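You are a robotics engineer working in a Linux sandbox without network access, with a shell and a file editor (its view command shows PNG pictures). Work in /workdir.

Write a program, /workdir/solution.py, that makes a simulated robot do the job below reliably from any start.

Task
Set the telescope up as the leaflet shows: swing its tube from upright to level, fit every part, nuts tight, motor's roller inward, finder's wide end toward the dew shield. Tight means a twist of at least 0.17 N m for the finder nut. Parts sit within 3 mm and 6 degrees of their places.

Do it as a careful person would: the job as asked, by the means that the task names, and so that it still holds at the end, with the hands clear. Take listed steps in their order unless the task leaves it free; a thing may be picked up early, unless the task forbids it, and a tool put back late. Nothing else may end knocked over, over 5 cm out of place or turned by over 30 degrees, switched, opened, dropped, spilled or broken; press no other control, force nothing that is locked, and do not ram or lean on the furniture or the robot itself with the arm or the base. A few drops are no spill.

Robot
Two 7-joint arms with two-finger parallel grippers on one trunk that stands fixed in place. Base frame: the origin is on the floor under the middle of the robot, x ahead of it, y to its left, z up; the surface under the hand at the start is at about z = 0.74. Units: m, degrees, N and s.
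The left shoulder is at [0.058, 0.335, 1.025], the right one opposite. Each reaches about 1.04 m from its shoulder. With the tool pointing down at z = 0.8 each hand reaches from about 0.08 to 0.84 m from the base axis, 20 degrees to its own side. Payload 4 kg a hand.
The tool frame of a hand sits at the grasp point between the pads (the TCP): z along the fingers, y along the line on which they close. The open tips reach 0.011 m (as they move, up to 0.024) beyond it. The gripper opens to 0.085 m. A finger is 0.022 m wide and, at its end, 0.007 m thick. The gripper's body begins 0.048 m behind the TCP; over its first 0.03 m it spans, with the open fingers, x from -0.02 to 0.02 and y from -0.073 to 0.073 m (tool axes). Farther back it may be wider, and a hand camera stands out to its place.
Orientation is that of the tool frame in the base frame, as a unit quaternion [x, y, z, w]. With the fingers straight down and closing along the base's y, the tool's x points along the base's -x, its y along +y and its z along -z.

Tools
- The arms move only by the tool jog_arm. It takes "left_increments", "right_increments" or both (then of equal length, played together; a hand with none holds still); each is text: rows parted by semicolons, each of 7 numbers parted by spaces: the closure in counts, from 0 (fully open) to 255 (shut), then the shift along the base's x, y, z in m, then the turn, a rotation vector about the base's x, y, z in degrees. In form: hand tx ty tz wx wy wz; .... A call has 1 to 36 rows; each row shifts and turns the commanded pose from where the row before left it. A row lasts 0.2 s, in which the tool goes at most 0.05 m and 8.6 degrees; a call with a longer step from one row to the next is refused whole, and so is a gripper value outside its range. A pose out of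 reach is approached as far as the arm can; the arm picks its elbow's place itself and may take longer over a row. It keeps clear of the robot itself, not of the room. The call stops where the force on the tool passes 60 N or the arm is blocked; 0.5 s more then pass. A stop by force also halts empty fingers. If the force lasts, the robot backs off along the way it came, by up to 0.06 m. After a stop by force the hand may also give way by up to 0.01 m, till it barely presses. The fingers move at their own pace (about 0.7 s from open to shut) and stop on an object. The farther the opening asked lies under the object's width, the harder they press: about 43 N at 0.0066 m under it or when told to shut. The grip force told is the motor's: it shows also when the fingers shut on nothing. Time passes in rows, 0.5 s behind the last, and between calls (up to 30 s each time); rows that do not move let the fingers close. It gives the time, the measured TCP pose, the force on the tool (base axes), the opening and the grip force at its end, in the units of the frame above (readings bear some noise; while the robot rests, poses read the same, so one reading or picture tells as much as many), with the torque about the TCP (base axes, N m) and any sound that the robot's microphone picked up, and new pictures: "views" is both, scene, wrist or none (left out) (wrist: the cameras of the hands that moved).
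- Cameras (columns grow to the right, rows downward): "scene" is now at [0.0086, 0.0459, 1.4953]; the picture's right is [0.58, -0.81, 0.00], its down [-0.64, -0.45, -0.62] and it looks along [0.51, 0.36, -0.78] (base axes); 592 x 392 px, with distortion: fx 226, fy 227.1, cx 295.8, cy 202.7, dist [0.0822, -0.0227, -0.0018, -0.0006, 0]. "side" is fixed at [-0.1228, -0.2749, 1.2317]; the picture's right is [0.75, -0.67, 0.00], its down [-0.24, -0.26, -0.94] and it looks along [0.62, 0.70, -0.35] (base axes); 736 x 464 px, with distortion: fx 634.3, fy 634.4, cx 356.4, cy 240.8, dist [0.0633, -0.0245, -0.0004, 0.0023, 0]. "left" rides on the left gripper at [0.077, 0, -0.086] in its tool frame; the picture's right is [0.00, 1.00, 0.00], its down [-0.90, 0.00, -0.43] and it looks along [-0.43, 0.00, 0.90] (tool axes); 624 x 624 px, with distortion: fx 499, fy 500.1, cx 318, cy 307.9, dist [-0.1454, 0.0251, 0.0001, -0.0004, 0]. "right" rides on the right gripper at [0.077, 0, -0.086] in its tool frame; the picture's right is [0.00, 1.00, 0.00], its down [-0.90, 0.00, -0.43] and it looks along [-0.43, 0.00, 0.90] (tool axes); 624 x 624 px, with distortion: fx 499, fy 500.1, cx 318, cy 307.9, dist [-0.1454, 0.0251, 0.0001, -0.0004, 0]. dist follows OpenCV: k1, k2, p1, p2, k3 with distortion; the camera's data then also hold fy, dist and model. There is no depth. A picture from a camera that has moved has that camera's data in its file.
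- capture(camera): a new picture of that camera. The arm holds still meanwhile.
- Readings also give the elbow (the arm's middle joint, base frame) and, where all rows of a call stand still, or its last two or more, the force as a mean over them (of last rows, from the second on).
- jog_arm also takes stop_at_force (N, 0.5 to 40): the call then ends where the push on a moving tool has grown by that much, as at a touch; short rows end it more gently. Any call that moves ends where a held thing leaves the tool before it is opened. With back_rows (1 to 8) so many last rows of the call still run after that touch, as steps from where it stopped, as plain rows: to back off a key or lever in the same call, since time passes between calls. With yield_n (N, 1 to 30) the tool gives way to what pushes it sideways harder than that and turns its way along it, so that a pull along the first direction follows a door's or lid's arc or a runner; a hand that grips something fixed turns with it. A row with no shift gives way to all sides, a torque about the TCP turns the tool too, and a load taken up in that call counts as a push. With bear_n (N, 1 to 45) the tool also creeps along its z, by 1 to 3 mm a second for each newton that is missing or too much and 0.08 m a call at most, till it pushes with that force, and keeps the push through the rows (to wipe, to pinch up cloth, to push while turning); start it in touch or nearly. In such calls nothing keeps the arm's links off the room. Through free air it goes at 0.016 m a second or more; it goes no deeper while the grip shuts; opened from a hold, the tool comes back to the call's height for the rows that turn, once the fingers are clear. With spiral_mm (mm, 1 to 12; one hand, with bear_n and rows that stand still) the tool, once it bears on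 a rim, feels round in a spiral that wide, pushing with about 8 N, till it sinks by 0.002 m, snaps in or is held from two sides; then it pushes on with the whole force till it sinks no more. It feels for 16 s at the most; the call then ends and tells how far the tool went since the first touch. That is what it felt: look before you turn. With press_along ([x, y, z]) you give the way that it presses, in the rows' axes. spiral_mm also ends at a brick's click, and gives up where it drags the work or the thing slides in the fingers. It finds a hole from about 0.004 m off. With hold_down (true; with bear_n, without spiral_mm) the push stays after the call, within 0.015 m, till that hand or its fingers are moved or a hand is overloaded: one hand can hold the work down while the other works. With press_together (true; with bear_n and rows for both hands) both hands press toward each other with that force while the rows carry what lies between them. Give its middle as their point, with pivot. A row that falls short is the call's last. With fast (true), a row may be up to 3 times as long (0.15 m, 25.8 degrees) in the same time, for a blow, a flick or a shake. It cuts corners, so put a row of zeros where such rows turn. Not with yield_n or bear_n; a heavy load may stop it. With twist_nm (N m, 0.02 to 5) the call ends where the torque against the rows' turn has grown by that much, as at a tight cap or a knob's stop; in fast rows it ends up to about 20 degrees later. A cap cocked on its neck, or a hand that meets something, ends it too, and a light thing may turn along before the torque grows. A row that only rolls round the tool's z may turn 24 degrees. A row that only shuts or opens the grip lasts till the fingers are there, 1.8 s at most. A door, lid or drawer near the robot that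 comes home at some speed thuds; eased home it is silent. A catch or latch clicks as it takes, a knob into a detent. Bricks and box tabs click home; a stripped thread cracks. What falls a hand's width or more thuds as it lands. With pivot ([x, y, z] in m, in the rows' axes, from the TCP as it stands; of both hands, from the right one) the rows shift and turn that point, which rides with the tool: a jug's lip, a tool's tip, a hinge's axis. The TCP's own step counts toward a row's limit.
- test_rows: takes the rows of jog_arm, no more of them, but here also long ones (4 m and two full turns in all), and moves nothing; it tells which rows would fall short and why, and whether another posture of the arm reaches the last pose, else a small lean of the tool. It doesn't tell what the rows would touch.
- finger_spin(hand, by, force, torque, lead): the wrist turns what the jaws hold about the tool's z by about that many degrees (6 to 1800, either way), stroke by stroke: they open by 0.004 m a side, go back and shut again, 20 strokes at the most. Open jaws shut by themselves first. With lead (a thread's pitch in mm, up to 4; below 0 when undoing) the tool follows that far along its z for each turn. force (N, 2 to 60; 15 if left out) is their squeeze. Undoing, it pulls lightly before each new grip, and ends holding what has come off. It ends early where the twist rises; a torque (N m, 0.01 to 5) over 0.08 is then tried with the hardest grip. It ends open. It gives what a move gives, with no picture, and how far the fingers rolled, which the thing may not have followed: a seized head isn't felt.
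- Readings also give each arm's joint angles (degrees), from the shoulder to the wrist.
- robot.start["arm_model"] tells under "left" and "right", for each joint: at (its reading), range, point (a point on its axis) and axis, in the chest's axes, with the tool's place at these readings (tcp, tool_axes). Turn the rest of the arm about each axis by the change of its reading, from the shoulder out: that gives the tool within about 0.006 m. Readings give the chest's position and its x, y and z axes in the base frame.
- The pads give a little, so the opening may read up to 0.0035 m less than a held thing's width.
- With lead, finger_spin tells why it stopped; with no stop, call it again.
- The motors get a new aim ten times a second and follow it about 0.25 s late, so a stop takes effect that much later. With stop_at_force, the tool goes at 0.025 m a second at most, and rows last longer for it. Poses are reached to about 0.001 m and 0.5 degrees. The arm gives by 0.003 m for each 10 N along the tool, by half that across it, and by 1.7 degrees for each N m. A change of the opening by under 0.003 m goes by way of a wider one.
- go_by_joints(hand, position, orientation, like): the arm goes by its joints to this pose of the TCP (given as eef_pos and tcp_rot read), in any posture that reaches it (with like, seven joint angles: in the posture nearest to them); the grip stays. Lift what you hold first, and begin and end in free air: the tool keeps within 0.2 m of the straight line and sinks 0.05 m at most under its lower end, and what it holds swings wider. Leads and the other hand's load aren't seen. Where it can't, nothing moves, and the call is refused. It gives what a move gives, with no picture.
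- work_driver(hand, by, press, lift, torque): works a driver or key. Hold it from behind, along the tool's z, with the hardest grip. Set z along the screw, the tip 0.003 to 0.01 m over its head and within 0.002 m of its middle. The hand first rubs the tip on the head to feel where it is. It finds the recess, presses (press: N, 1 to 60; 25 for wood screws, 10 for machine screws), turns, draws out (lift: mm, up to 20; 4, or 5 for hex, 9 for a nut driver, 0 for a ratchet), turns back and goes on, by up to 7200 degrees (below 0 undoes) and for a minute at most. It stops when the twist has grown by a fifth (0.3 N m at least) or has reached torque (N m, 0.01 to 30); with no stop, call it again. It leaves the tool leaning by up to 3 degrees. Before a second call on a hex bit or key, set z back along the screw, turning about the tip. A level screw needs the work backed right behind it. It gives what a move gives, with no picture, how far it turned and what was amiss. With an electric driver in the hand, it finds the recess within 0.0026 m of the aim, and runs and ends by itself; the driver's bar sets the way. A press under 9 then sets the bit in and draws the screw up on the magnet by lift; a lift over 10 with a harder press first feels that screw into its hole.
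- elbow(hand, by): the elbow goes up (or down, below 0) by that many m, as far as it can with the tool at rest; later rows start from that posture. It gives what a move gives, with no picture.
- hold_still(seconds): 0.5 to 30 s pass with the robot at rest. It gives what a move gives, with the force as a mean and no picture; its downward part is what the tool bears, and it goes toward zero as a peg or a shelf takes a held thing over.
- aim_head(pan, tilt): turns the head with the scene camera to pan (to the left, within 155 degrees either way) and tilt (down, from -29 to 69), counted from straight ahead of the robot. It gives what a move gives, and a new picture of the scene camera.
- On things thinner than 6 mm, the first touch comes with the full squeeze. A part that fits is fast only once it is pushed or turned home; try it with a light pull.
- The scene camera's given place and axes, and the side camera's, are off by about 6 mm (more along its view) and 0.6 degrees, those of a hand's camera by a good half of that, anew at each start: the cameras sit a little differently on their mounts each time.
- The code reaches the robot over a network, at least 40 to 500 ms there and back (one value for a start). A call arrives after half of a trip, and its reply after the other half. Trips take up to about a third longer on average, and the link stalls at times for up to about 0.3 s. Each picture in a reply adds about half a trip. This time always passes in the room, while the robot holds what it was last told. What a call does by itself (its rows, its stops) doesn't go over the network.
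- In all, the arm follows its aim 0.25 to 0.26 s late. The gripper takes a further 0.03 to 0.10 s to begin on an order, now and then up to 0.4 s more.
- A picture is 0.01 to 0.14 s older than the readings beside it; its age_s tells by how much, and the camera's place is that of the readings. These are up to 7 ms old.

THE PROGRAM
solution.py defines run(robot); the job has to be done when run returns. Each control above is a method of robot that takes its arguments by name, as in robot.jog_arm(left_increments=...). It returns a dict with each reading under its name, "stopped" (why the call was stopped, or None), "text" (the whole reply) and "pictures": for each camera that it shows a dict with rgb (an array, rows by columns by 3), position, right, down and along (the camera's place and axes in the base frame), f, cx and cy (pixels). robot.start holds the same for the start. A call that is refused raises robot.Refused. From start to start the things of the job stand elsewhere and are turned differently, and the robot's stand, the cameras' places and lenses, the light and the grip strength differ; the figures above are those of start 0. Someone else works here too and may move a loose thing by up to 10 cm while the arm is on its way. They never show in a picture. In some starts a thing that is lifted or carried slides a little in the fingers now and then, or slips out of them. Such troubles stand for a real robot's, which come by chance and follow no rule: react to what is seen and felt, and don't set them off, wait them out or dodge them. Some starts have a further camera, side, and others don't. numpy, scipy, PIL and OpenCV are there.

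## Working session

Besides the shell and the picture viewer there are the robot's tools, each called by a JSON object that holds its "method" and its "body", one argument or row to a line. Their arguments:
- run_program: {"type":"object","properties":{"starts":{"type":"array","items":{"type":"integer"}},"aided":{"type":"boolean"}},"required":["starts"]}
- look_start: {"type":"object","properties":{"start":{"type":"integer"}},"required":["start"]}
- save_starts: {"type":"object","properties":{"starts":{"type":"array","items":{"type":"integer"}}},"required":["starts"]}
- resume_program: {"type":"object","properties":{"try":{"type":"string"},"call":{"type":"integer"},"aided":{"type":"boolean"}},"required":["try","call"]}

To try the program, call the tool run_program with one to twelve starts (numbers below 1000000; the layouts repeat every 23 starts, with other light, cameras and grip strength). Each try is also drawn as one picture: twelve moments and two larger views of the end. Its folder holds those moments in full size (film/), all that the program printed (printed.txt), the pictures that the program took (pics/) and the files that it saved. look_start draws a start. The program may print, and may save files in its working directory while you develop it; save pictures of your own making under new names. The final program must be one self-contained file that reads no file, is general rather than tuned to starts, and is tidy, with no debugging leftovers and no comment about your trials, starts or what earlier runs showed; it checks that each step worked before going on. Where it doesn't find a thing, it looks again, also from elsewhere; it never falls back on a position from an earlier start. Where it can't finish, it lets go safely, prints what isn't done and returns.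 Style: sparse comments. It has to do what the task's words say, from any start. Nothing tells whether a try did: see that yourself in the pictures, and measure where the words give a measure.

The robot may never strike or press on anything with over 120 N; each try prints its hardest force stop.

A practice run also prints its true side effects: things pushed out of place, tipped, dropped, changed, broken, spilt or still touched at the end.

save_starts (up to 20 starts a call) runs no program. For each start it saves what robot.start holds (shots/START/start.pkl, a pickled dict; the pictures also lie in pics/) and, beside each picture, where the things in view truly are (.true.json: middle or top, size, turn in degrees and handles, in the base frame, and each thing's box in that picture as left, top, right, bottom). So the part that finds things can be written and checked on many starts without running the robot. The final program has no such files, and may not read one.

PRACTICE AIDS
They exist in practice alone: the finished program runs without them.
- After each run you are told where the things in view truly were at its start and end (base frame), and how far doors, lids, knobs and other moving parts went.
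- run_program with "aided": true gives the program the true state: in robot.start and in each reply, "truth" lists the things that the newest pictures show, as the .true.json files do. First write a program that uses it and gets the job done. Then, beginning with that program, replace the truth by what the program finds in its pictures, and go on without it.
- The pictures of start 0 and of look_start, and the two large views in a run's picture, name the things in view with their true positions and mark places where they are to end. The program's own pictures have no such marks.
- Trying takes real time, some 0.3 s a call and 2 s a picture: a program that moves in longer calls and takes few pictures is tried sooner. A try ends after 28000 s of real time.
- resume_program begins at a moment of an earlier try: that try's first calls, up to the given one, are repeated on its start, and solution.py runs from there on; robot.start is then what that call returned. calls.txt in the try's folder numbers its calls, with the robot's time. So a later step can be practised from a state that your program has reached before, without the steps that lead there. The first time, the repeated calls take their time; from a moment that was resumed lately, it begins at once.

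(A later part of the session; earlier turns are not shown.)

{"method": "run_program", "body": {
  "starts": [39],
  "aided": true
}}

```text
start 39: the program ran to its end; ended at 69 s after 35 calls; force stops 0; side effects: scope keypad is still touched; picture: runs/013_start39/film.png
truly, at the start (base frame, m): roller motor middle [0.386, 0.918, 0.761], turned -27.0 degrees; battery pack middle [0.409, 0.765, 0.766], turned -85.0 degrees; keypad middle [0.303, 0.63, 0.76], turned -81.0 degrees; blue eyepiece middle [0.302, 0.326, 0.778], turned -21.0 degrees; green eyepiece middle [0.34, 0.51, 0.775], turned -65.0 degrees; red eyepiece middle [0.473, 0.269, 0.782], turned 168.0 degrees; barlow lens middle [0.682, 0.266, 0.77], turned -86.0 degrees; counterweight middle [0.318, 0.423, 0.76], turned -25.0 degrees; dew shield middle [0.57, 0.775, 0.781], turned -1.0 degrees; finder bracket middle [0.387, 0.718, 0.764], turned -1.0 degrees; finder scope middle [0.656, 0.503, 0.763], turned -81.0 degrees; finder nut middle [0.406, 0.315, 0.756], turned -23.0 degrees; finder nut middle [0.697, 0.154, 0.747], turned -164.0 degrees; telescope tube middle [0.538, 0.512, 0.956], turned to -0.0 degrees (shut 0.0, open 90.0); telescope stand middle [0.5, 0.51, 0.857], turned -90.0 degrees; telescope board middle [0.455, 0.51, 0.75], turned -90.0 degrees
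truly, at the end (base frame, m): roller motor middle [0.386, 0.918, 0.761], turned -27.0 degrees; battery pack middle [0.409, 0.765, 0.766], turned -85.0 degrees; keypad middle [0.304, 0.63, 0.82], turned -81.0 degrees; blue eyepiece middle [0.302, 0.326, 0.778], turned -21.0 degrees; green eyepiece middle [0.34, 0.51, 0.775], turned -65.0 degrees; red eyepiece middle [0.473, 0.269, 0.782], turned 168.0 degrees; barlow lens middle [0.682, 0.266, 0.77], turned -86.0 degrees; counterweight middle [0.318, 0.423, 0.76], turned -25.0 degrees; dew shield middle [0.57, 0.775, 0.781], turned -1.0 degrees; finder bracket middle [0.387, 0.718, 0.764], turned -1.0 degrees; finder scope middle [0.656, 0.503, 0.763], turned -81.0 degrees; finder nut middle [0.406, 0.315, 0.756], turned -22.0 degrees; finder nut middle [0.697, 0.154, 0.747], turned -164.0 degrees; telescope board middle [0.455, 0.51, 0.75], turned -90.0 degrees; telescope stand middle [0.5, 0.51, 0.857], turned -90.0 degrees; telescope tube middle [0.538, 0.512, 0.956], turned to -0.0 degrees (shut 0.0, open 90.0)
truly, parts that move: telescope tube turns from 0 (shut) to 90 (open) degrees: -0 at the start, -0 to -0 on the way, -0 at the end
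   69 keypad TROUBLE no way
```

```bash
cd /workdir; wc -l src/*.py dev/*.py; ls runs
```

```text
   246 src/a_geom.py
   106 src/b_model.py
   159 src/c_view.py
   171 src/e_arm.py
   149 src/f_scene.py
   115 src/g_plan.py
   180 src/h_find.py
    82 src/k_robot.py
   150 src/m_ways.py
    43 src/n_seek.py
   127 src/p_hands.py
    61 src/r_job.py
    34 dev/base0.py
     9 dev/build.py
    40 dev/bundle.py
    82 dev/calib.py
    26 dev/fake.py
    21 dev/feat.py
    14 dev/fit2.py
    19 dev/fit3.py
    30 dev/fit_parts.py
    32 dev/fit_stand.py
    33 dev/gmm.py
    36 dev/label.py
    56 dev/lay.py
  1608 dev/lib.py
    18 dev/log.py
    39 dev/meas.py
    17 dev/mont.py
    32 dev/run_aid.py
    13 dev/run_survey.py
    30 dev/run_x.py
    20 dev/t_find.py
    20 dev/t_ways.py
    14 dev/tab.py
  3832 total
002_start1
004_start0
005_start0
006_start0
007_start0
007_start7
008_start0
009_start1
009_start11
009_start14
009_start15
009_start17
009_start18
009_start19
009_start22
009_start3
009_start6
009_start8
009_start9
010_start16
011_start39
012_start39
013_start39
```

```bash
cd /workdir; cat src/a_geom.py src/b_model.py
```

```text
"""Assembles the telescope in the leaflet's order with the left arm and its hand camera."""
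import functools
import itertools

import cv2
import numpy as np
from scipy.sparse.csgraph import dijkstra
from scipy.spatial import ConvexHull, cKDTree
from scipy.spatial.transform import Rotation

MM = 1e-3
X, Y, Z = np.eye(3)


# ---------------------------------------------------------------- geometry

def unit(v):
    v = np.asarray(v, float)
    return v / (np.linalg.norm(v, axis=-1, keepdims=True) + 1e-12)


def turn(axis, degrees):
    return Rotation.from_rotvec(unit(axis) * np.radians(degrees)).as_matrix()


def rotvec(R):
    return Rotation.from_matrix(R[:3, :3]).as_rotvec()


def angle_between(a, b):
    return np.degrees(np.arccos(np.clip(unit(a) @ unit(b), -1, 1)))


def align(a, b):
    """The least rotation that takes direction a to direction b."""
    axis = np.cross(unit(a), unit(b))
    if np.linalg.norm(axis) < 1e-9:
        axis = np.cross(a, X if abs(unit(a)[0]) < 0.9 else Y)
    return turn(axis, angle_between(a, b))


def frame(R=None, p=(0, 0, 0)):
    T = np.eye(4)
    if R is not None:
        T[:3, :3] = R
    T[:3, 3] = p
    return T


def shift(x, y, z):
    return frame(None, np.array([x, y, z]) * MM)


def inv(T):
    return frame(T[:3, :3].T, -T[:3, :3].T @ T[:3, 3])


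def apply(T, P):
    return np.asarray(P) @ T[:3, :3].T + T[:3, 3]


def moved(T, d):
    return frame(T[:3, :3], T[:3, 3] + d)


def nudged(T, x):
    """T shifted by x[:3] and turned about its own origin by the rotation vector x[3:]."""
    return frame(Rotation.from_rotvec(x[3:]).as_matrix() @ T[:3, :3], T[:3, 3] + x[:3])


def difference(A, B):
    """The nudge that takes pose B to pose A."""
    return np.r_[A[:3, 3] - B[:3, 3], rotvec(A[:3, :3] @ B[:3, :3].T)]


def close(A, B, distance, degrees):
    gap = difference(A, B)
    return np.linalg.norm(gap[:3]) < distance and np.degrees(np.linalg.norm(gap[3:])) < degrees


class Hull:
    """A convex solid, given by its corners in mm."""

    def __init__(self, corners, paint, rounding=0.0):
        self.corners = np.array(corners, float) * MM
        self.paint, self.rounding = paint, rounding * MM
        planes = ConvexHull(self.corners).equations
        planes = planes[~np.tril(np.abs(planes[:, None] - planes).max(2) < 1e-6, -1).any(1)]
        self.normals, self.offsets = planes[:, :3], -planes[:, 3]
        on = np.abs(self.corners @ self.normals.T - self.offsets) < 1e-7
        self.lines = [(*self.corners[[i, j]], *self.normals[on[i] & on[j]][:2])
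                      for i, j in itertools.combinations(range(len(on)), 2) if (on[i] & on[j]).sum() >= 2]
        self.middle = self.corners.mean(0)
        self.reach = np.linalg.norm(self.corners - self.middle, axis=1).max()

    def distance(self, P):
        return (P @ self.normals.T - self.offsets).max(-1)

    def cast(self, eye, rays):
        slope = rays @ self.normals.T
        t = (self.offsets - self.normals @ eye) / np.where(np.abs(slope) < 1e-9, 1e-9, slope)
        entries = np.where(slope <= -1e-9, t, -np.inf)
        near, far = entries.max(1), np.where(slope > -1e-9, t, np.inf).min(1)
        return np.where((near < far) & (near > 0), near, np.inf), self.normals[entries.argmax(1)]

    def edges(self, eye, step):
        return np.vstack([line_samples(step, *line) for line in self.lines])

    def surface(self, step):
        spans = [np.linspace(a, b, 2 + int((b - a) / step / 1.5))
                 for a, b in zip(self.corners.min(0), self.corners.max(0))]
        grid = np.stack(np.meshgrid(*spans), -1).reshape(-1, 3)
        skin = grid[np.abs(self.distance(grid) + step / 2) <= step / 2 + 1e-9]
        return np.vstack([self.corners, self.edges(None, step)[:, 0], skin])


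class Ring:
    """A cylinder with an optional bore between two points, in mm."""

    def __init__(self, a, b, radius, paint, bore=0.0, rounding=0.0):
        a, b = np.array(a, float) * MM, np.array(b, float) * MM
        self.paint, self.radius, self.bore, self.rounding = paint, radius * MM, bore * MM, rounding * MM
        self.middle, self.half = (a + b) / 2, np.linalg.norm(b - a) / 2
        self.axes = align(Z, b - a)
        self.reach = np.hypot(self.half, self.radius)

    def distance(self, P):
        Q = (P - self.middle) @ self.axes
        r, z = np.hypot(Q[..., 0], Q[..., 1]) - self.radius, np.abs(Q[..., 2]) - self.half
        return np.hypot(np.maximum(r, 0), np.maximum(z, 0)) + np.minimum(np.maximum(r, z), 0)

    def cast(self, eye, rays):
        o, d = (eye - self.middle) @ self.axes, rays @ self.axes
        a, b = d[:, 0] ** 2 + d[:, 1] ** 2 + 1e-12, d[:, :2] @ o[:2]

        def span(radius):
            root = b * b - a * (o[:2] @ o[:2] - radius ** 2)
            half = np.sqrt(np.maximum(root, 0))
            return np.where(root > 0, (-b - half) / a, np.inf), (-b + half) / a

        dz = np.where(np.abs(d[:, 2]) < 1e-9, 1e-9, d[:, 2])
        low, high = (-self.half - o[2]) / dz, (self.half - o[2]) / dz
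        wall_in, wall_out = span(self.radius)
        cap = np.minimum(low, high)
        t, far = np.maximum(cap, wall_in), np.minimum(np.maximum(low, high), wall_out)
        side = np.where(wall_in > cap, 1.0, 0.0)
        if self.bore:
            bore_in, bore_out = span(self.bore)
            inside = (bore_in < t) & (t < bore_out)
            t, side = np.where(inside, bore_out, t), np.where(inside, -1.0, side)
        hit = (t < far) & (t > 0)
        radial = unit((o + d * np.where(hit, t, 0)[:, None]) * [1, 1, 0])
        normal = np.where(side[:, None] == 0, -np.sign(dz)[:, None] * Z, side[:, None] * radial)
        return np.where(hit, t, np.inf), normal @ self.axes.T

    def circle(self, radius, height, step, side=1):
        a = np.linspace(0, 2 * np.pi, max(12, int(2 * np.pi * radius / step)), endpoint=False)
        out = np.stack([np.cos(a), np.sin(a), 0 * a], 1)
        samples = np.stack([radius * out + height * Z, np.cross(Z, out), side * out, 0 * out + np.sign(height) * Z], 1)
        return samples @ self.axes.T + np.outer([1, 0, 0, 0], self.middle)

    def edges(self, eye, step):
        found = [self.circle(r, h, step, side) for r, side in ((self.radius, 1), (self.bore, -1)) if r
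                 for h in (-self.half, self.half)]
        o = (eye - self.middle) @ self.axes
        spread = np.arccos(min(1, self.radius / (np.hypot(o[0], o[1]) + 1e-9)))
        for a in np.arctan2(o[1], o[0]) + np.array([-spread, spread]) if spread else ():
            ends = [self.axes @ [self.radius * np.cos(a), self.radius * np.sin(a), h] + self.middle
                    for h in (-self.half, self.half)]
            found.append(line_samples(step, *ends, 0 * Z, 0 * Z))
        return np.vstack(found)

    def surface(self, step):
        heights = np.linspace(-self.half, self.half, 2 + int(2 * self.half / step))
        return np.vstack([self.circle(self.radius, h, step)[:, 0] for h in heights])


def line_samples(step, a, b, normal_1, normal_2):
    """Along an edge: point, tangent and the normals of the two faces that meet there."""
    n = max(1, int(np.linalg.norm(b - a) / step))
    samples = np.tile([a, unit(b - a), normal_1, normal_2], (n, 1, 1))
    samples[:, 0] += np.outer((np.arange(n) + 0.5) / n, b - a)
    return samples


def box(xs, ys, zs, paint, rounding=0.0):
    return Hull(list(itertools.product(xs, ys, zs)), paint, rounding)


def block(sx, sy, zs, paint, x=0, y=0, rounding=0.0):
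    return box((x - sx / 2, x + sx / 2), (y - sy / 2, y + sy / 2), zs, paint, rounding)


def disc(radius, zs, paint, x=0, y=0, bore=0.0, rounding=0.0):
    return Ring((x, y, zs[0]), (x, y, zs[1]), radius, paint, bore, rounding)


def fence(sx, sy, wall, zs, paint, x=0, y=0):
    """Four walls round an opening of sx by sy."""
    return ([block(wall, sy + 2 * wall, zs, paint, x + s * (sx + wall) / 2, y) for s in (-1, 1)]
            + [block(sx, wall, zs, paint, x, y + s * (sy + wall) / 2) for s in (-1, 1)])


class Shape:
    """A rigid union of solids."""

    def __init__(self, solids):
        self.solids = solids
        self.paints = np.array([s.paint for s in solids] + [''])
        self.points = np.vstack([s.surface(max(6 * MM, s.reach / 8)) for s in solids])
        self.middle = (self.points.min(0) + self.points.max(0)) / 2
        self.reach = np.linalg.norm(self.points - self.middle, axis=1).max()

    def edges(self, eye, step):
        """Edge samples seen from the eye: sharp points, tangents and where the rounded edge shows."""
        found = [s.edges(eye, step) for s in self.solids]
        rounding = np.repeat([s.rounding for s in self.solids], [len(f) for f in found])[:, None]
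        P, tangent, a, b = np.vstack(found).transpose(1, 0, 2)
        facing_a, facing_b = (a * (eye - P)).sum(1, keepdims=True), (b * (eye - P)).sum(1, keepdims=True)
        bulge = unit(np.where(facing_a * facing_b < 0, np.abs(facing_b) * a + np.abs(facing_a) * b, a + b))
        return P, tangent, P + rounding * (bulge - a - b)

    def cast(self, T, eye, rays):
        """Depth, solid index and normal of what each ray meets first."""
        eye, rays = apply(inv(T), eye), rays @ T[:3, :3]
        depth, index, normal = np.full(len(rays), np.inf), np.full(len(rays), -1), np.zeros_like(rays)
        for i, solid in enumerate(self.solids):
            to = solid.middle - eye
            near = np.flatnonzero(to @ to - np.maximum(rays @ to, 0) ** 2 < solid.reach ** 2)
            if len(near):
                t, n = solid.cast(eye, rays[near])
                first = t < depth[near]
                near = near[first]
                depth[near], index[near], normal[near] = t[first], i, n[first]
        return depth, index, normal @ T[:3, :3].T

    def clearance(self, T, P, radii, cap):
        """The least gap between the shape at T and the balls at P, up to cap."""
        P = apply(inv(T), P)
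        near = np.linalg.norm(P - self.middle, axis=1) - radii < self.reach + cap
        P, radii = P[near], radii[near]
        for solid in self.solids if len(P) else ():
            near = np.linalg.norm(P - solid.middle, axis=1) - radii < solid.reach + cap
            if near.any():
                cap = min(cap, (solid.distance(P[near]) - radii[near]).min())
        return cap


# ---------------------------------------------------------------- models, in mm

def finger_tip(width):
    """How far the finger tips reach beyond the TCP at this opening, in m."""
    return np.sqrt(0.0575 ** 2 - (width / 2 - 0.0057) ** 2) - 0.0332


def prism(half, outline, paint):
    return Hull([(x, y, z) for x in (-half, half) for y, z in outline], paint)


def rod_x(xs, radius, paint, z=0, bore=0.0, rounding=0.0):
    return Ring((xs[0], 0, z), (xs[1], 0, z), radius, paint, bore, rounding)


def rod_y(ys, radius, paint, rounding=0.0):
    return Ring((0, ys[0], 0), (0, ys[1], 0), radius, paint, 0, rounding)


@functools.lru_cache(maxsize=None)
def hand_at(opening):
    """The fingers at an opening in whole mm, and balls that cover the whole hand and wrist."""
    w, t = opening / 2, finger_tip(opening * MM) / MM
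    knuckle = (69 - 0.2 * (42.5 - w), -88 + 0.55 * (42.5 - w))
    pad = ((w, t), (w + 7, t), (w + 12, t - 22), (w + 12, t - 37.5), (w, t - 37.5))
    follower = ((w + 1, t - 37), (w + 14, t - 33), (w + 31, t - 47), (w + 31, t - 58), (w + 1, t - 52))
    links = ((w + 1, t - 43), (w + 12, t - 39), (w + 31, t - 52), knuckle, (30, -92), (6, -78))
    pads, others = [], [box((-20, 20), (-35, 35), (-97, -60), 'hand')]
    for s in (-1, 1):
        pads.append(prism(11, [(s * y, z) for y, z in pad], 'hand'))
        others += [prism(half, [(s * y, z) for y, z in side], 'hand') for half, side in ((14, follower), (19.5, links))]
    bulk = [box((63, 99), (-17, 17), (-111, -77), 'hand'), box((35, 70), (-8, 8), (-124, -98), 'hand'),
            box((35, 80), (-47, 47), (-163, -133), 'hand'), box((-55, -29), (-14, 14), (-118, -79), 'hand'),
            disc(38, (-135, -96), 'hand')]
    groups = [(np.vstack([s.surface(step * MM) for s in solids]), radius)
              for solids, step, radius in ((pads, 5, 0), (others, 10, 2), (bulk, 12, 5))]
    groups.append((np.outer(np.arange(-150, -310, -15), Z) * MM, 47))
    return (Shape(pads + others), np.vstack([P for P, _ in groups]),
            np.concatenate([np.full(len(P), r * MM) for P, r in groups]))


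def hand_shape(width):
    return hand_at(int(round(width / MM)))[0]


# The stand's frame: origin under the middle of its plate, x away from its front, y along the level tube to its rear.
BLUE_CUP, GREEN_CUP = (-48.2, -70.1), (-48.2, -128.1)
KEYPAD_TRAY, BATTERY_TRAY, MOTOR_TRAY = (-48, -5.7), (-48, 128.2), (-38.3, 52.7)
PLATE, MOTOR_FLOOR, PIVOT = 17.8, 179, (39.9, 0, 200.2)
STAND = Shape(
    [block(180, 319.6, (3.6, PLATE), 'slate', rounding=2),
     disc(20, (PLATE, 42.2), 'blue', *BLUE_CUP, 16.3, 0.8), disc(20, (PLATE, 42.2), 'green', *GREEN_CUP, 16.3, 0.8),
     block(23.4, 23.4, (PLATE, 174.7), 'slate', *MOTOR_TRAY, 1), block(45.4, 49.3, (174.7, MOTOR_FLOOR), 'slate', *MOTOR_TRAY)]
    + fence(71.4, 41.3, 3, (PLATE, 24.3), 'black', *KEYPAD_TRAY) + fence(59.3, 35.2, 3, (PLATE, 26.5), 'black', *BATTERY_TRAY)
    + fence(39.4, 43.3, 3, (MOTOR_FLOOR, 186.6), 'slate', *MOTOR_TRAY)
    + [Hull([(x, s * y, z) for x in xs for s in (-1, 1) for y, z in ((39.8, PLATE), (19, 204), (9, 216))], 'slate')
       for xs in ((-1.8, 5.8), (74.1, 81.5))])

# The tube's frame: origin at the pivot, with the stand's axes when the tube is level.
STUD, PEG, DIAGONAL, RAIL, PEG_FOOT, FLANGE, CELL_END = 48, -95, 144.9, 30.2, 27.8, -123.6, -157.8
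TUBE = Shape(
    [rod_y((96.8, -117.6), 24.1, 'white'), rod_y((-117.6, FLANGE), 28.7, 'black', 1),
     rod_y((FLANGE, CELL_END), 25.3, 'black', 1.5), rod_y((96.8, 102.7), 24.1, 'black', 1), rod_y((102.7, 127), 15.2, 'steel'),
     rod_x((-52.1, -45.5), 44.7, 'brass', rounding=1), rod_x((-30, 30), 9, 'black', -15),
     block(23.8, 123.6, (20, RAIL), 'black', rounding=1), block(23.8, 25.7, (20, PEG_FOOT), 'black', 0, PEG, 1),
     disc(4, (PEG_FOOT, 55.8), 'steel', 0, PEG, rounding=1.5),
     disc(3, (RAIL, 48.3), 'steel', 0, STUD), disc(3, (RAIL, 48.3), 'steel', 0, -STUD),
     Hull([(x, y, z) for x in (-19, 19) for y, z in ((127, 20), (165, 20), (165, 11), (137, -18), (127, -18))], 'black'),
     disc(19.6, (20, 45.2), 'steel', 0, DIAGONAL, 16.4, 0.8)]
    + [rod_y((y - 7.1, y + 7.1), 26.7, 'black', 0.8) for y in (-STUD, 0, STUD)])

# The board under the stand with its cradle and socket, and the room, in the stand's first frame.
BOARD_TOP = 9
CRADLES = Shape([block(40, 50, (0, 9), 'wood', 70, 265), block(17, 27, (0, 12), 'wood', -40, 265)])
BOARD = Shape([block(320, 720, (-BOARD_TOP, 0), 'wood', -45, 0)] + CRADLES.solids)
ROOM_THINGS = Shape([box((260, 550), (-1000, -385), (-BOARD_TOP, 90), 'wall'), box((320, 550), (-1000, -520), (0, 330), 'wall')])
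ROOM = Shape([box((-600, 550), (-1000, 900), (-60, -BOARD_TOP), 'wood'), box((500, 550), (-1000, 900), (0, 900), 'wall'),
              box((290, 550), (-1000, 900), (580, 900), 'wall'), box((-900, 550), (720, 900), (-60, 900), 'wall')]
             + ROOM_THINGS.solids)
CLUTTER = Shape([box((-300, 550), (-1000, 900), (-60, 75), 'wood')])
TRUNK = Shape([disc(80, (700, 1450), 'hand'), disc(150, (1400, 1650), 'hand'), disc(70, (700, 1100), 'hand', 60, 330)])
LEAFLET = Shape([Hull([(x, y, z) for y in (-210, 210) for x, z in ((-96, 0), (-92, 0), (41, 265), (45, 265))], 'paper')])


def eyepiece(height, paint):
    return Shape([disc(15.85, (0, 22), 'steel', rounding=1), disc(18, (22, height - 6), paint, rounding=1.4),
                  disc(16.9, (height - 6, height), 'black', bore=11), disc(11, (height - 7, height - 5.8), 'glass')])


KEYPAD = Shape([block(70, 40, (0, 20), 'white', rounding=4.2)]
               + [disc(3.9, (20, 21), 'red', x, y) for x, y in ((13, 0), (-13, 0), (0, 11), (0, -11))])
BATTERY = Shape([block(58, 34, (0, 34), 'yellow', rounding=3.2)])
MOTOR = Shape([block(22, 42, (0, 42), 'black', rounding=3.5), rod_x((19, 25), 2.5, 'steel', 21),
               rod_x((25, 33), 7, 'orange', 21, rounding=1)]
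              + [block(8, 42, (0, 42), 'steel', x, rounding=3) for x in (-15, 15)])
DEW_SHIELD = Shape([rod_x((-30, 30), 29.3, 'black', bore=26, rounding=0.5)])
COUNTERWEIGHT = Shape([disc(16, (0, 22), 'steel', bore=4.4, rounding=0.6)])
BRACKET = Shape([block(122, 24, (0, 6), 'orange', rounding=0.6)] + fence(21, 11, 3, (6, 29), 'orange')
                + [disc(3.5, (5.8, 6.02), 'hole', s * STUD) for s in (-1, 1)])
NUT = Shape([disc(7.5, (0, 4), 'brass', bore=3), disc(12.5, (4, 14.5), 'brass', bore=3, rounding=0.5)])
FINDER = Shape([block(20, 10, (0, 24), 'black', rounding=1), rod_x((-40.3, 22), 10.2, 'white', 32, rounding=0.9),
                rod_x((22, 44.3), 13.2, 'black', 32, rounding=0.9), rod_x((-52.4, -40.3), 6.8, 'black', 32, rounding=0.9)])
BARLOW = Shape([disc(15.85, (0, 23), 'steel', rounding=1), disc(19.7, (23, 37), 'black'),
                disc(19.7, (37, 60), 'black', bore=16.2)])
```

```bash
cd /workdir; cat src/c_view.py src/e_arm.py
```

```text
# ---------------------------------------------------------------- pictures and edge fitting

class Mount:
    """Where a camera really sits, relative to the place that its pictures give, and how it shows the wood."""

    def __init__(self):
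        self.pose, self.woods = np.eye(4), []


class View:
    def __init__(self, picture, mount):
        axes = np.column_stack([picture['right'], picture['down'], picture['along']])
        self.given = frame(Rotation.from_matrix(axes).as_matrix(), picture['position'])
        self.mount, self.tool, self.fingers = mount, None, []
        self.f = np.array([picture['f'], picture.get('fy', picture['f'])])
        self.centre = np.array([picture['cx'], picture['cy']])
        self.dist = np.array(picture.get('dist', np.zeros(5)), float)
        self.rgb = np.asarray(picture['rgb'])[..., :3]
        self.size = np.array(self.rgb.shape[1::-1])
        image = cv2.GaussianBlur(self.rgb.astype(np.float32), (0, 0), 0.7)
        self.tone = np.sqrt(image * np.float32(120 / max(np.median(image[..., 1]), 30)) + 12)

    @property
    def pose(self):
        return self.given @ self.mount.pose

    @property
    def eye(self):
        return self.pose[:3, 3]

    def warp(self, q):
        k1, k2, p1, p2, k3 = self.dist
        x, y = q[..., 0], q[..., 1]
        r = np.minimum(x * x + y * y, 2.5)
        g = 1 + r * (k1 + r * (k2 + r * k3))
        return np.stack([x * g + 2 * p1 * x * y + p2 * (r + 2 * x * x),
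                         y * g + p1 * (r + 2 * y * y) + 2 * p2 * x * y], -1)

    def project(self, P):
        Q = apply(inv(self.pose), P)
        return self.warp(Q[..., :2] / np.maximum(Q[..., 2:], 1e-4)) * self.f + self.centre

    def rays(self, uv):
        goal = (np.asarray(uv, float) - self.centre) / self.f
        q = goal.copy()
        for _ in range(8):
            q += goal - self.warp(q)
        return unit(np.concatenate([q, np.ones_like(q[..., :1])], -1)) @ self.pose[:3, :3].T

    def inside(self, uv, margin=3):
        return ((uv > margin) & (uv < self.size - 1 - margin)).all(-1)

    def on_level(self, uv, z):
        d = self.rays(uv)
        return self.eye + d * ((z - self.eye[2]) / np.minimum(d[..., 2], -1e-3))[..., None]

    def sees(self, P, blockers, slack=1.5 * MM):
        """Which points lie in the picture with none of the (shape, pose) blockers before them."""
        seen = self.inside(self.project(P))
        for shape, T in list(blockers) + self.fingers:
            to = P[seen] - self.eye
            if len(to):
                seen[seen] = shape.cast(T, self.eye, unit(to))[0] > np.linalg.norm(to, axis=1) - slack
        return seen


def lookup(image, uv):
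    flat = uv.reshape(-1, uv.shape[-2], 2).astype(np.float32)
    out = cv2.remap(image, flat[..., 0], flat[..., 1], cv2.INTER_LINEAR, borderMode=cv2.BORDER_REPLICATE)
    return out.reshape(uv.shape[:-1] + image.shape[2:])


class Outline:
    """The visible edges of a shape in one view, each with the picture's edges found across it."""

    def __init__(self, view, shape, T, blockers, span, step=None):
        self.view = view
        distance = np.linalg.norm(apply(T, shape.middle) - view.eye)
        step = step or max(3 * distance / view.f[0], shape.reach / 60)
        local, tangent, shown = shape.edges(apply(inv(T), view.eye), step)
        keep = np.flatnonzero(view.sees(apply(T, local), [(shape, T)], 0.3 * MM))
        keep = keep[view.sees(apply(T, local[keep]), blockers, 3 * MM)]
        uv = view.project(apply(T, local[keep]))
        along = unit(view.project(apply(T, local[keep] + 1e-4 * tangent[keep])) - uv)
        across = along[:, ::-1] * [1, -1]
        (da, ia, na), (db, ib, nb) = [shape.cast(T, view.eye, view.rays(uv + s * across)) for s in (-0.8, 0.8)]
        apart = np.abs(np.minimum(da, 9) - np.minimum(db, 9)) > 5 * MM
        trust = np.where(shape.paints[ia] != shape.paints[ib], 1.0, 0.35 * (apart | ((na * nb).sum(1) < 0.8)))
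        real = trust > 0
        self.index, self.local, self.trust = keep[real], shown[keep][real], trust[real]
        self.uv, self.across = view.project(apply(T, self.local)), across[real]
        self.peaks, self.strength = self.scan(along[real], span)

    def scan(self, along, span):
        if not len(along):
            return np.zeros((0, 1)), np.zeros((0, 1))
        steps = np.arange(-span - 2, span + 3)
        line = self.uv[:, None] + steps[:, None] * self.across[:, None]
        tone = sum(lookup(self.view.tone, line + s * along[:, None]) for s in (-1.3, 0, 1.3)) / 3
        change = (tone[:, 2:] - tone[:, :-2]) / 2
        grey = change.mean(2, keepdims=True)
        g = np.sqrt(grey[..., 0] ** 2 + 3 * ((change - grey) ** 2).mean(2))
        left, mid, right = g[:, :-2], g[:, 1:-1], g[:, 2:]
        peaks = steps[2:-2] + 0.5 * (left - right) / np.minimum(left - 2 * mid + right, -1e-6)
        strength = np.where((mid > left) & (mid >= right), mid ** 2 / (mid ** 2 + 0.22 ** 2), 0)
        return np.where(strength > 0, peaks, 0), strength * np.sqrt(mid / (mid.max(1, keepdims=True) + 1e-6))

    def offset(self, P):
        return ((self.view.project(P) - self.uv) * self.across).sum(1)

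    def slopes(self, T):
        """Pixels across each edge per metre that its point moves."""
        P = apply(T, self.local)
        here = self.offset(P)
        return P, np.stack([self.offset(P + 1e-5 * e) - here for e in np.eye(3)], 1) / 1e-5

    def support(self, T, sigma=1.2):
        gap = self.peaks - self.offset(apply(T, self.local))[:, None]
        return (self.strength * np.exp(-0.5 * (gap / sigma) ** 2)).max(1)


def fit(views, place, spread, sigmas, blockers=(), x=None):
    """The numbers x, of this spread about zero, that lay the (shape, pose) pairs place(x, view) on the views' edges."""
    spread = np.asarray(spread, float)
    x = np.zeros(len(spread)) if x is None else x
    for sigma in sigmas:
        found = []
        for view in views:
            items = place(x, view)
            varied = [place(x + step, view) for step in np.diag(spread * 1e-3)]
            for i, (shape, T) in enumerate(items):
                outline = Outline(view, shape, T, items[:i] + items[i + 1:] + list(blockers), int(2.5 * sigma + 2))
                if len(outline.uv):
                    P, slopes = outline.slopes(T)
                    J = np.stack([((apply(other[i][1], outline.local) - P) * slopes).sum(1) for other in varied], 1)
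                    found.append((J / 1e-3, outline.peaks, outline.strength, outline.trust))
        if not found:
            break
        J, peaks, strength, trust = (np.concatenate(column) for column in zip(*found))
        change = np.zeros(len(x))
        for _ in range(25):
            gap = peaks - (J @ change)[:, None]
            like = strength * np.exp(-0.5 * (gap / sigma) ** 2)
            total = like.sum(1)
            weighted = J.T * trust * total / (total + 0.25) / (6 * sigma ** 2)
            pull = weighted @ ((like * gap).sum(1) / (total + 1e-9)) - x / spread - change
            change += np.linalg.solve(weighted @ J + np.eye(len(x)), pull)
        x = x + change * spread
    return x


def edge_support(views, shape, T, blockers=(), sigma=1.2):
    """The share of the shape's visible edges that the pictures show, and how many samples say so."""
    outlines = [Outline(view, shape, T, blockers, int(2.5 * sigma + 1)) for view in views]
    outlines = [o for o in outlines if len(o.uv)]
    weight = sum(o.trust.sum() for o in outlines)
    return sum(o.trust @ o.support(T, sigma) for o in outlines) / (weight + 1e-9), weight


# ---------------------------------------------------------------- the arm

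class Trouble(Exception):
    """A step did not work."""


class Refusal(Trouble):
    """The robot would not make a call."""


class Dropped(Trouble):
    """The held part left the fingers."""


class Kinematics:
    def __init__(self, start, side):
        model = start['arm_model'][side]
        chest = frame(np.array(start['chest axes'], float).T, start['chest position'])
        self.zero = np.radians(model['at'])
        self.limits = np.radians(np.array(model['range']) + np.outer([8, 8, 8, 4, 8, 5, 8], [1, -1]))
        self.limits[3, 0] = np.radians(22)
        self.points, self.axes = apply(chest, model['point']), unit(np.array(model['axis']) @ chest[:3, :3].T)
        self.tool = chest @ frame(Rotation.from_matrix(np.array(model['tool_axes']).T).as_matrix(), model['tcp'])
        self.cross = np.array([np.cross(a, np.eye(3)).T for a in self.axes])
        self.shoulder = self.points[1]

    def chain(self, Q):
        """Joint points, joint axes and tool poses for rows of joint angles."""
        n = len(Q)
        R, t = np.tile(np.eye(3), (n, 1, 1)), np.zeros((n, 3))
        points, axes = np.empty((n, 7, 3)), np.empty((n, 7, 3))
        for j, K in enumerate(self.cross):
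            points[:, j], axes[:, j] = R @ self.points[j] + t, R @ self.axes[j]
            a = (Q[:, j] - self.zero[j])[:, None, None]
            R = R @ (np.eye(3) + np.sin(a) * K + (1 - np.cos(a)) * (K @ K))
            t = points[:, j] - R @ self.points[j]
        tools = np.tile(np.eye(4), (n, 1, 1))
        tools[:, :3, :3], tools[:, :3, 3] = R @ self.tool[:3, :3], R @ self.tool[:3, 3] + t
        return points, axes, tools

    def settle(self, T, Q, rounds=20):
        """From each row of Q, the joint angles that reach T with the third joint kept; and which do."""
        Q, free = np.array(Q, float), [0, 1, 3, 4, 5, 6]
        for _ in range(rounds):
            points, axes, tools = self.chain(Q)
            error = np.c_[T[:3, 3] - tools[:, :3, 3],
                          0.3 * Rotation.from_matrix(T[:3, :3] @ tools[:, :3, :3].transpose(0, 2, 1)).as_rotvec()]
            reached = np.abs(error).max(1) < 1e-4
            if reached.all():
                break
            J = np.concatenate([np.cross(axes, tools[:, None, :3, 3] - points), 0.3 * axes], 2)[:, free]
            step = np.linalg.solve(J @ J.transpose(0, 2, 1) + 1e-4 * np.eye(6), J @ error[..., None])[..., 0]
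            Q[:, free] += step / np.maximum(1, np.abs(step).max(1, keepdims=True) / 0.7)
        return Q, reached

    def allowed(self, Q):
        return ((Q >= self.limits[:, 0]) & (Q <= self.limits[:, 1])).all(-1)

    def strain(self, Q):
        room = np.minimum(Q - self.limits[:, 0], self.limits[:, 1] - Q)
        straight_wrist = np.maximum(0, 1 - np.abs(Q[..., 5]) / 0.35)
        return (np.abs(Q[..., 2]) + 0.4 * np.abs(Q[..., 4]) + 1.5 * straight_wrist + (Q[..., 5] < 0)
                + (np.maximum(0, 1 - room / 0.3) ** 2).sum(-1))

    def postures(self, T):
        """Joint angles that reach T with the elbow up, the easiest first."""
        wrist = T[:3, 3] - 0.31 * T[:3, 2] - self.shoulder
        reach = np.linalg.norm(wrist)
        if not 0.245 < reach < 0.73:
            return []
        bend = np.arccos(np.clip((reach ** 2 - 0.42 ** 2 - 0.314 ** 2) / (2 * 0.42 * 0.314), -1, 1))
        lean = np.arccos(wrist[2] / reach) - np.arcsin(0.314 * np.sin(bend) / reach)
        seeds = np.array([[-np.arctan2(wrist[1], wrist[0]), lean, swivel, bend, 0, 0.9, 0]
                          for swivel in (0, -0.5, 0.5, -1, 1)])
        _, axes, tools = self.chain(seeds)
        for seed, axis, tool in zip(seeds, axes, tools):
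            x = align(T[:3, 2], tool[:3, 2]) @ T[:3, 0]
            seed[6] = np.arctan2(np.cross(tool[:3, 0], x) @ axis[6], tool[:3, 0] @ x)
        Q, reached = self.settle(T, seeds)
        Q = np.vstack([Q[reached], Q[reached] * [1, 1, 1, 1, 1, -1, 1] + np.pi * np.array([0, 0, 0, 0, 1, 0, 1])])
        Q = (Q + np.pi) % (2 * np.pi) - np.pi
        Q = Q[self.allowed(Q) & (np.abs(Q[:, 4]) < 2.1)]
        return list(Q[np.argsort(self.strain(Q))])

    def near(self, T, q):
        """The joint angles for T that continue from q, or None."""
        Q, reached = self.settle(T, [q])
        return Q[0] if reached[0] and self.allowed(Q[0]) and np.abs(Q[0] - q).max() < 1.2 else None


def closure(width):
    return int(np.clip(round(np.interp(width, [0.0001, 0.0284, 0.0524, 0.085], [255, 170, 100, 0])), 0, 255))


class Arm:
    """The left arm's readings and plain moves. aim is the commanded pose, which the tool follows within a mm."""

    def __init__(self, robot):
        self.robot, self.reading = robot, dict(robot.start)
        self.kinematics = Kinematics(robot.start, 'left')
        self.mount = Mount()
        self.cameras = [inv(self.tool) @ View(robot.start['pictures']['left'], self.mount).given]
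        self.camera = self.cameras[0]
        self.aim, self.grip = self.tool, closure(self.width)

    @property
    def tool(self):
        return frame(Rotation.from_quat(self.reading['left_tcp_rot']).as_matrix(), self.reading['left_eef_pos'])

    @property
    def joints(self):
        return np.radians(self.reading['left_joint angles'])

    @property
    def width(self):
        return self.reading['left_width']

    @property
    def force(self):
        return np.array(self.reading['left_wrist_force'])

    def call(self, control, aim=None, **arguments):
        """Makes a call that should end at the aim; returns why it was stopped, or None."""
        try:
            reply = getattr(self.robot, control)(**arguments)
        except self.robot.Refused as refusal:
            raise Refusal(f'{control} was refused: {refusal}')
        self.reading.update(reply)
        if aim is not None and not reply['stopped'] and not close(aim, self.tool, 2.5 * MM, 1.1): log('lag', control, mmdeg(difference(self.tool, aim)), np.degrees(self.joints).round(), level=3)  #DEV
        if reply.get('sound') or 'sound' in reply['text']: log('SOUND', [l for l in reply['text'].splitlines() if 'sound' in l], level=3)  #DEV
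        self.aim = self.tool if aim is None or reply['stopped'] or not close(aim, self.tool, 4 * MM, 1.5) else aim
        return reply['stopped']

    def follow(self, poses, pace=0.045, spin=8.4, rest=0, **options):
        rows, last = [], self.aim
        for T in poses:
            step = difference(T, last)
            n = int(max(1, np.ceil(np.linalg.norm(step[:3]) / pace), np.ceil(np.degrees(np.linalg.norm(step[3:])) / spin)))
            text = f'{self.grip} ' + ' '.join(f'{v / n:.6f}' for v in (*step[:3], *np.degrees(step[3:])))
            rows += [(text, nudged(last, step * (i + 1) / n)) for i in range(n)]
            last = T
        rows += [(f'{self.grip} 0 0 0 0 0 0', last)] * rest
        for i in range(0, len(rows), 36):
            texts, aims = zip(*rows[i:i + 36])
            stopped = self.call('jog_arm', aims[-1], left_increments=';'.join(texts), **options)
            if stopped:
                return stopped
        return None

    def swing_to(self, T, q):
        try:
            return self.call('go_by_joints', T, hand='left', position=T[:3, 3].tolist(),
                             orientation=Rotation.from_matrix(T[:3, :3]).as_quat().tolist(), like=np.degrees(q).tolist())
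        except Refusal:
            log('refused', np.degrees(q))  #DEV
            return self.follow([*self.kinematics.chain(joint_line(self.joints, q, 0.08))[2][1:-1], T])

    def set_grip(self, counts):
        self.grip = counts
        self.follow([], rest=1)

    def view(self):
        view = View(self.robot.capture(camera='left')['pictures']['left'], self.mount)
        self.cameras.append(inv(self.tool) @ view.given)
        self.camera = nudged(self.camera, np.median([difference(T, self.camera) for T in self.cameras], 0))
        view.tool = view.given @ inv(self.camera)
        view.fingers = [(hand_shape(self.width), view.tool)]
        log('pic', len(self.cameras) - 1, 'w', self.width, level=2)  #DEV
        return view
```

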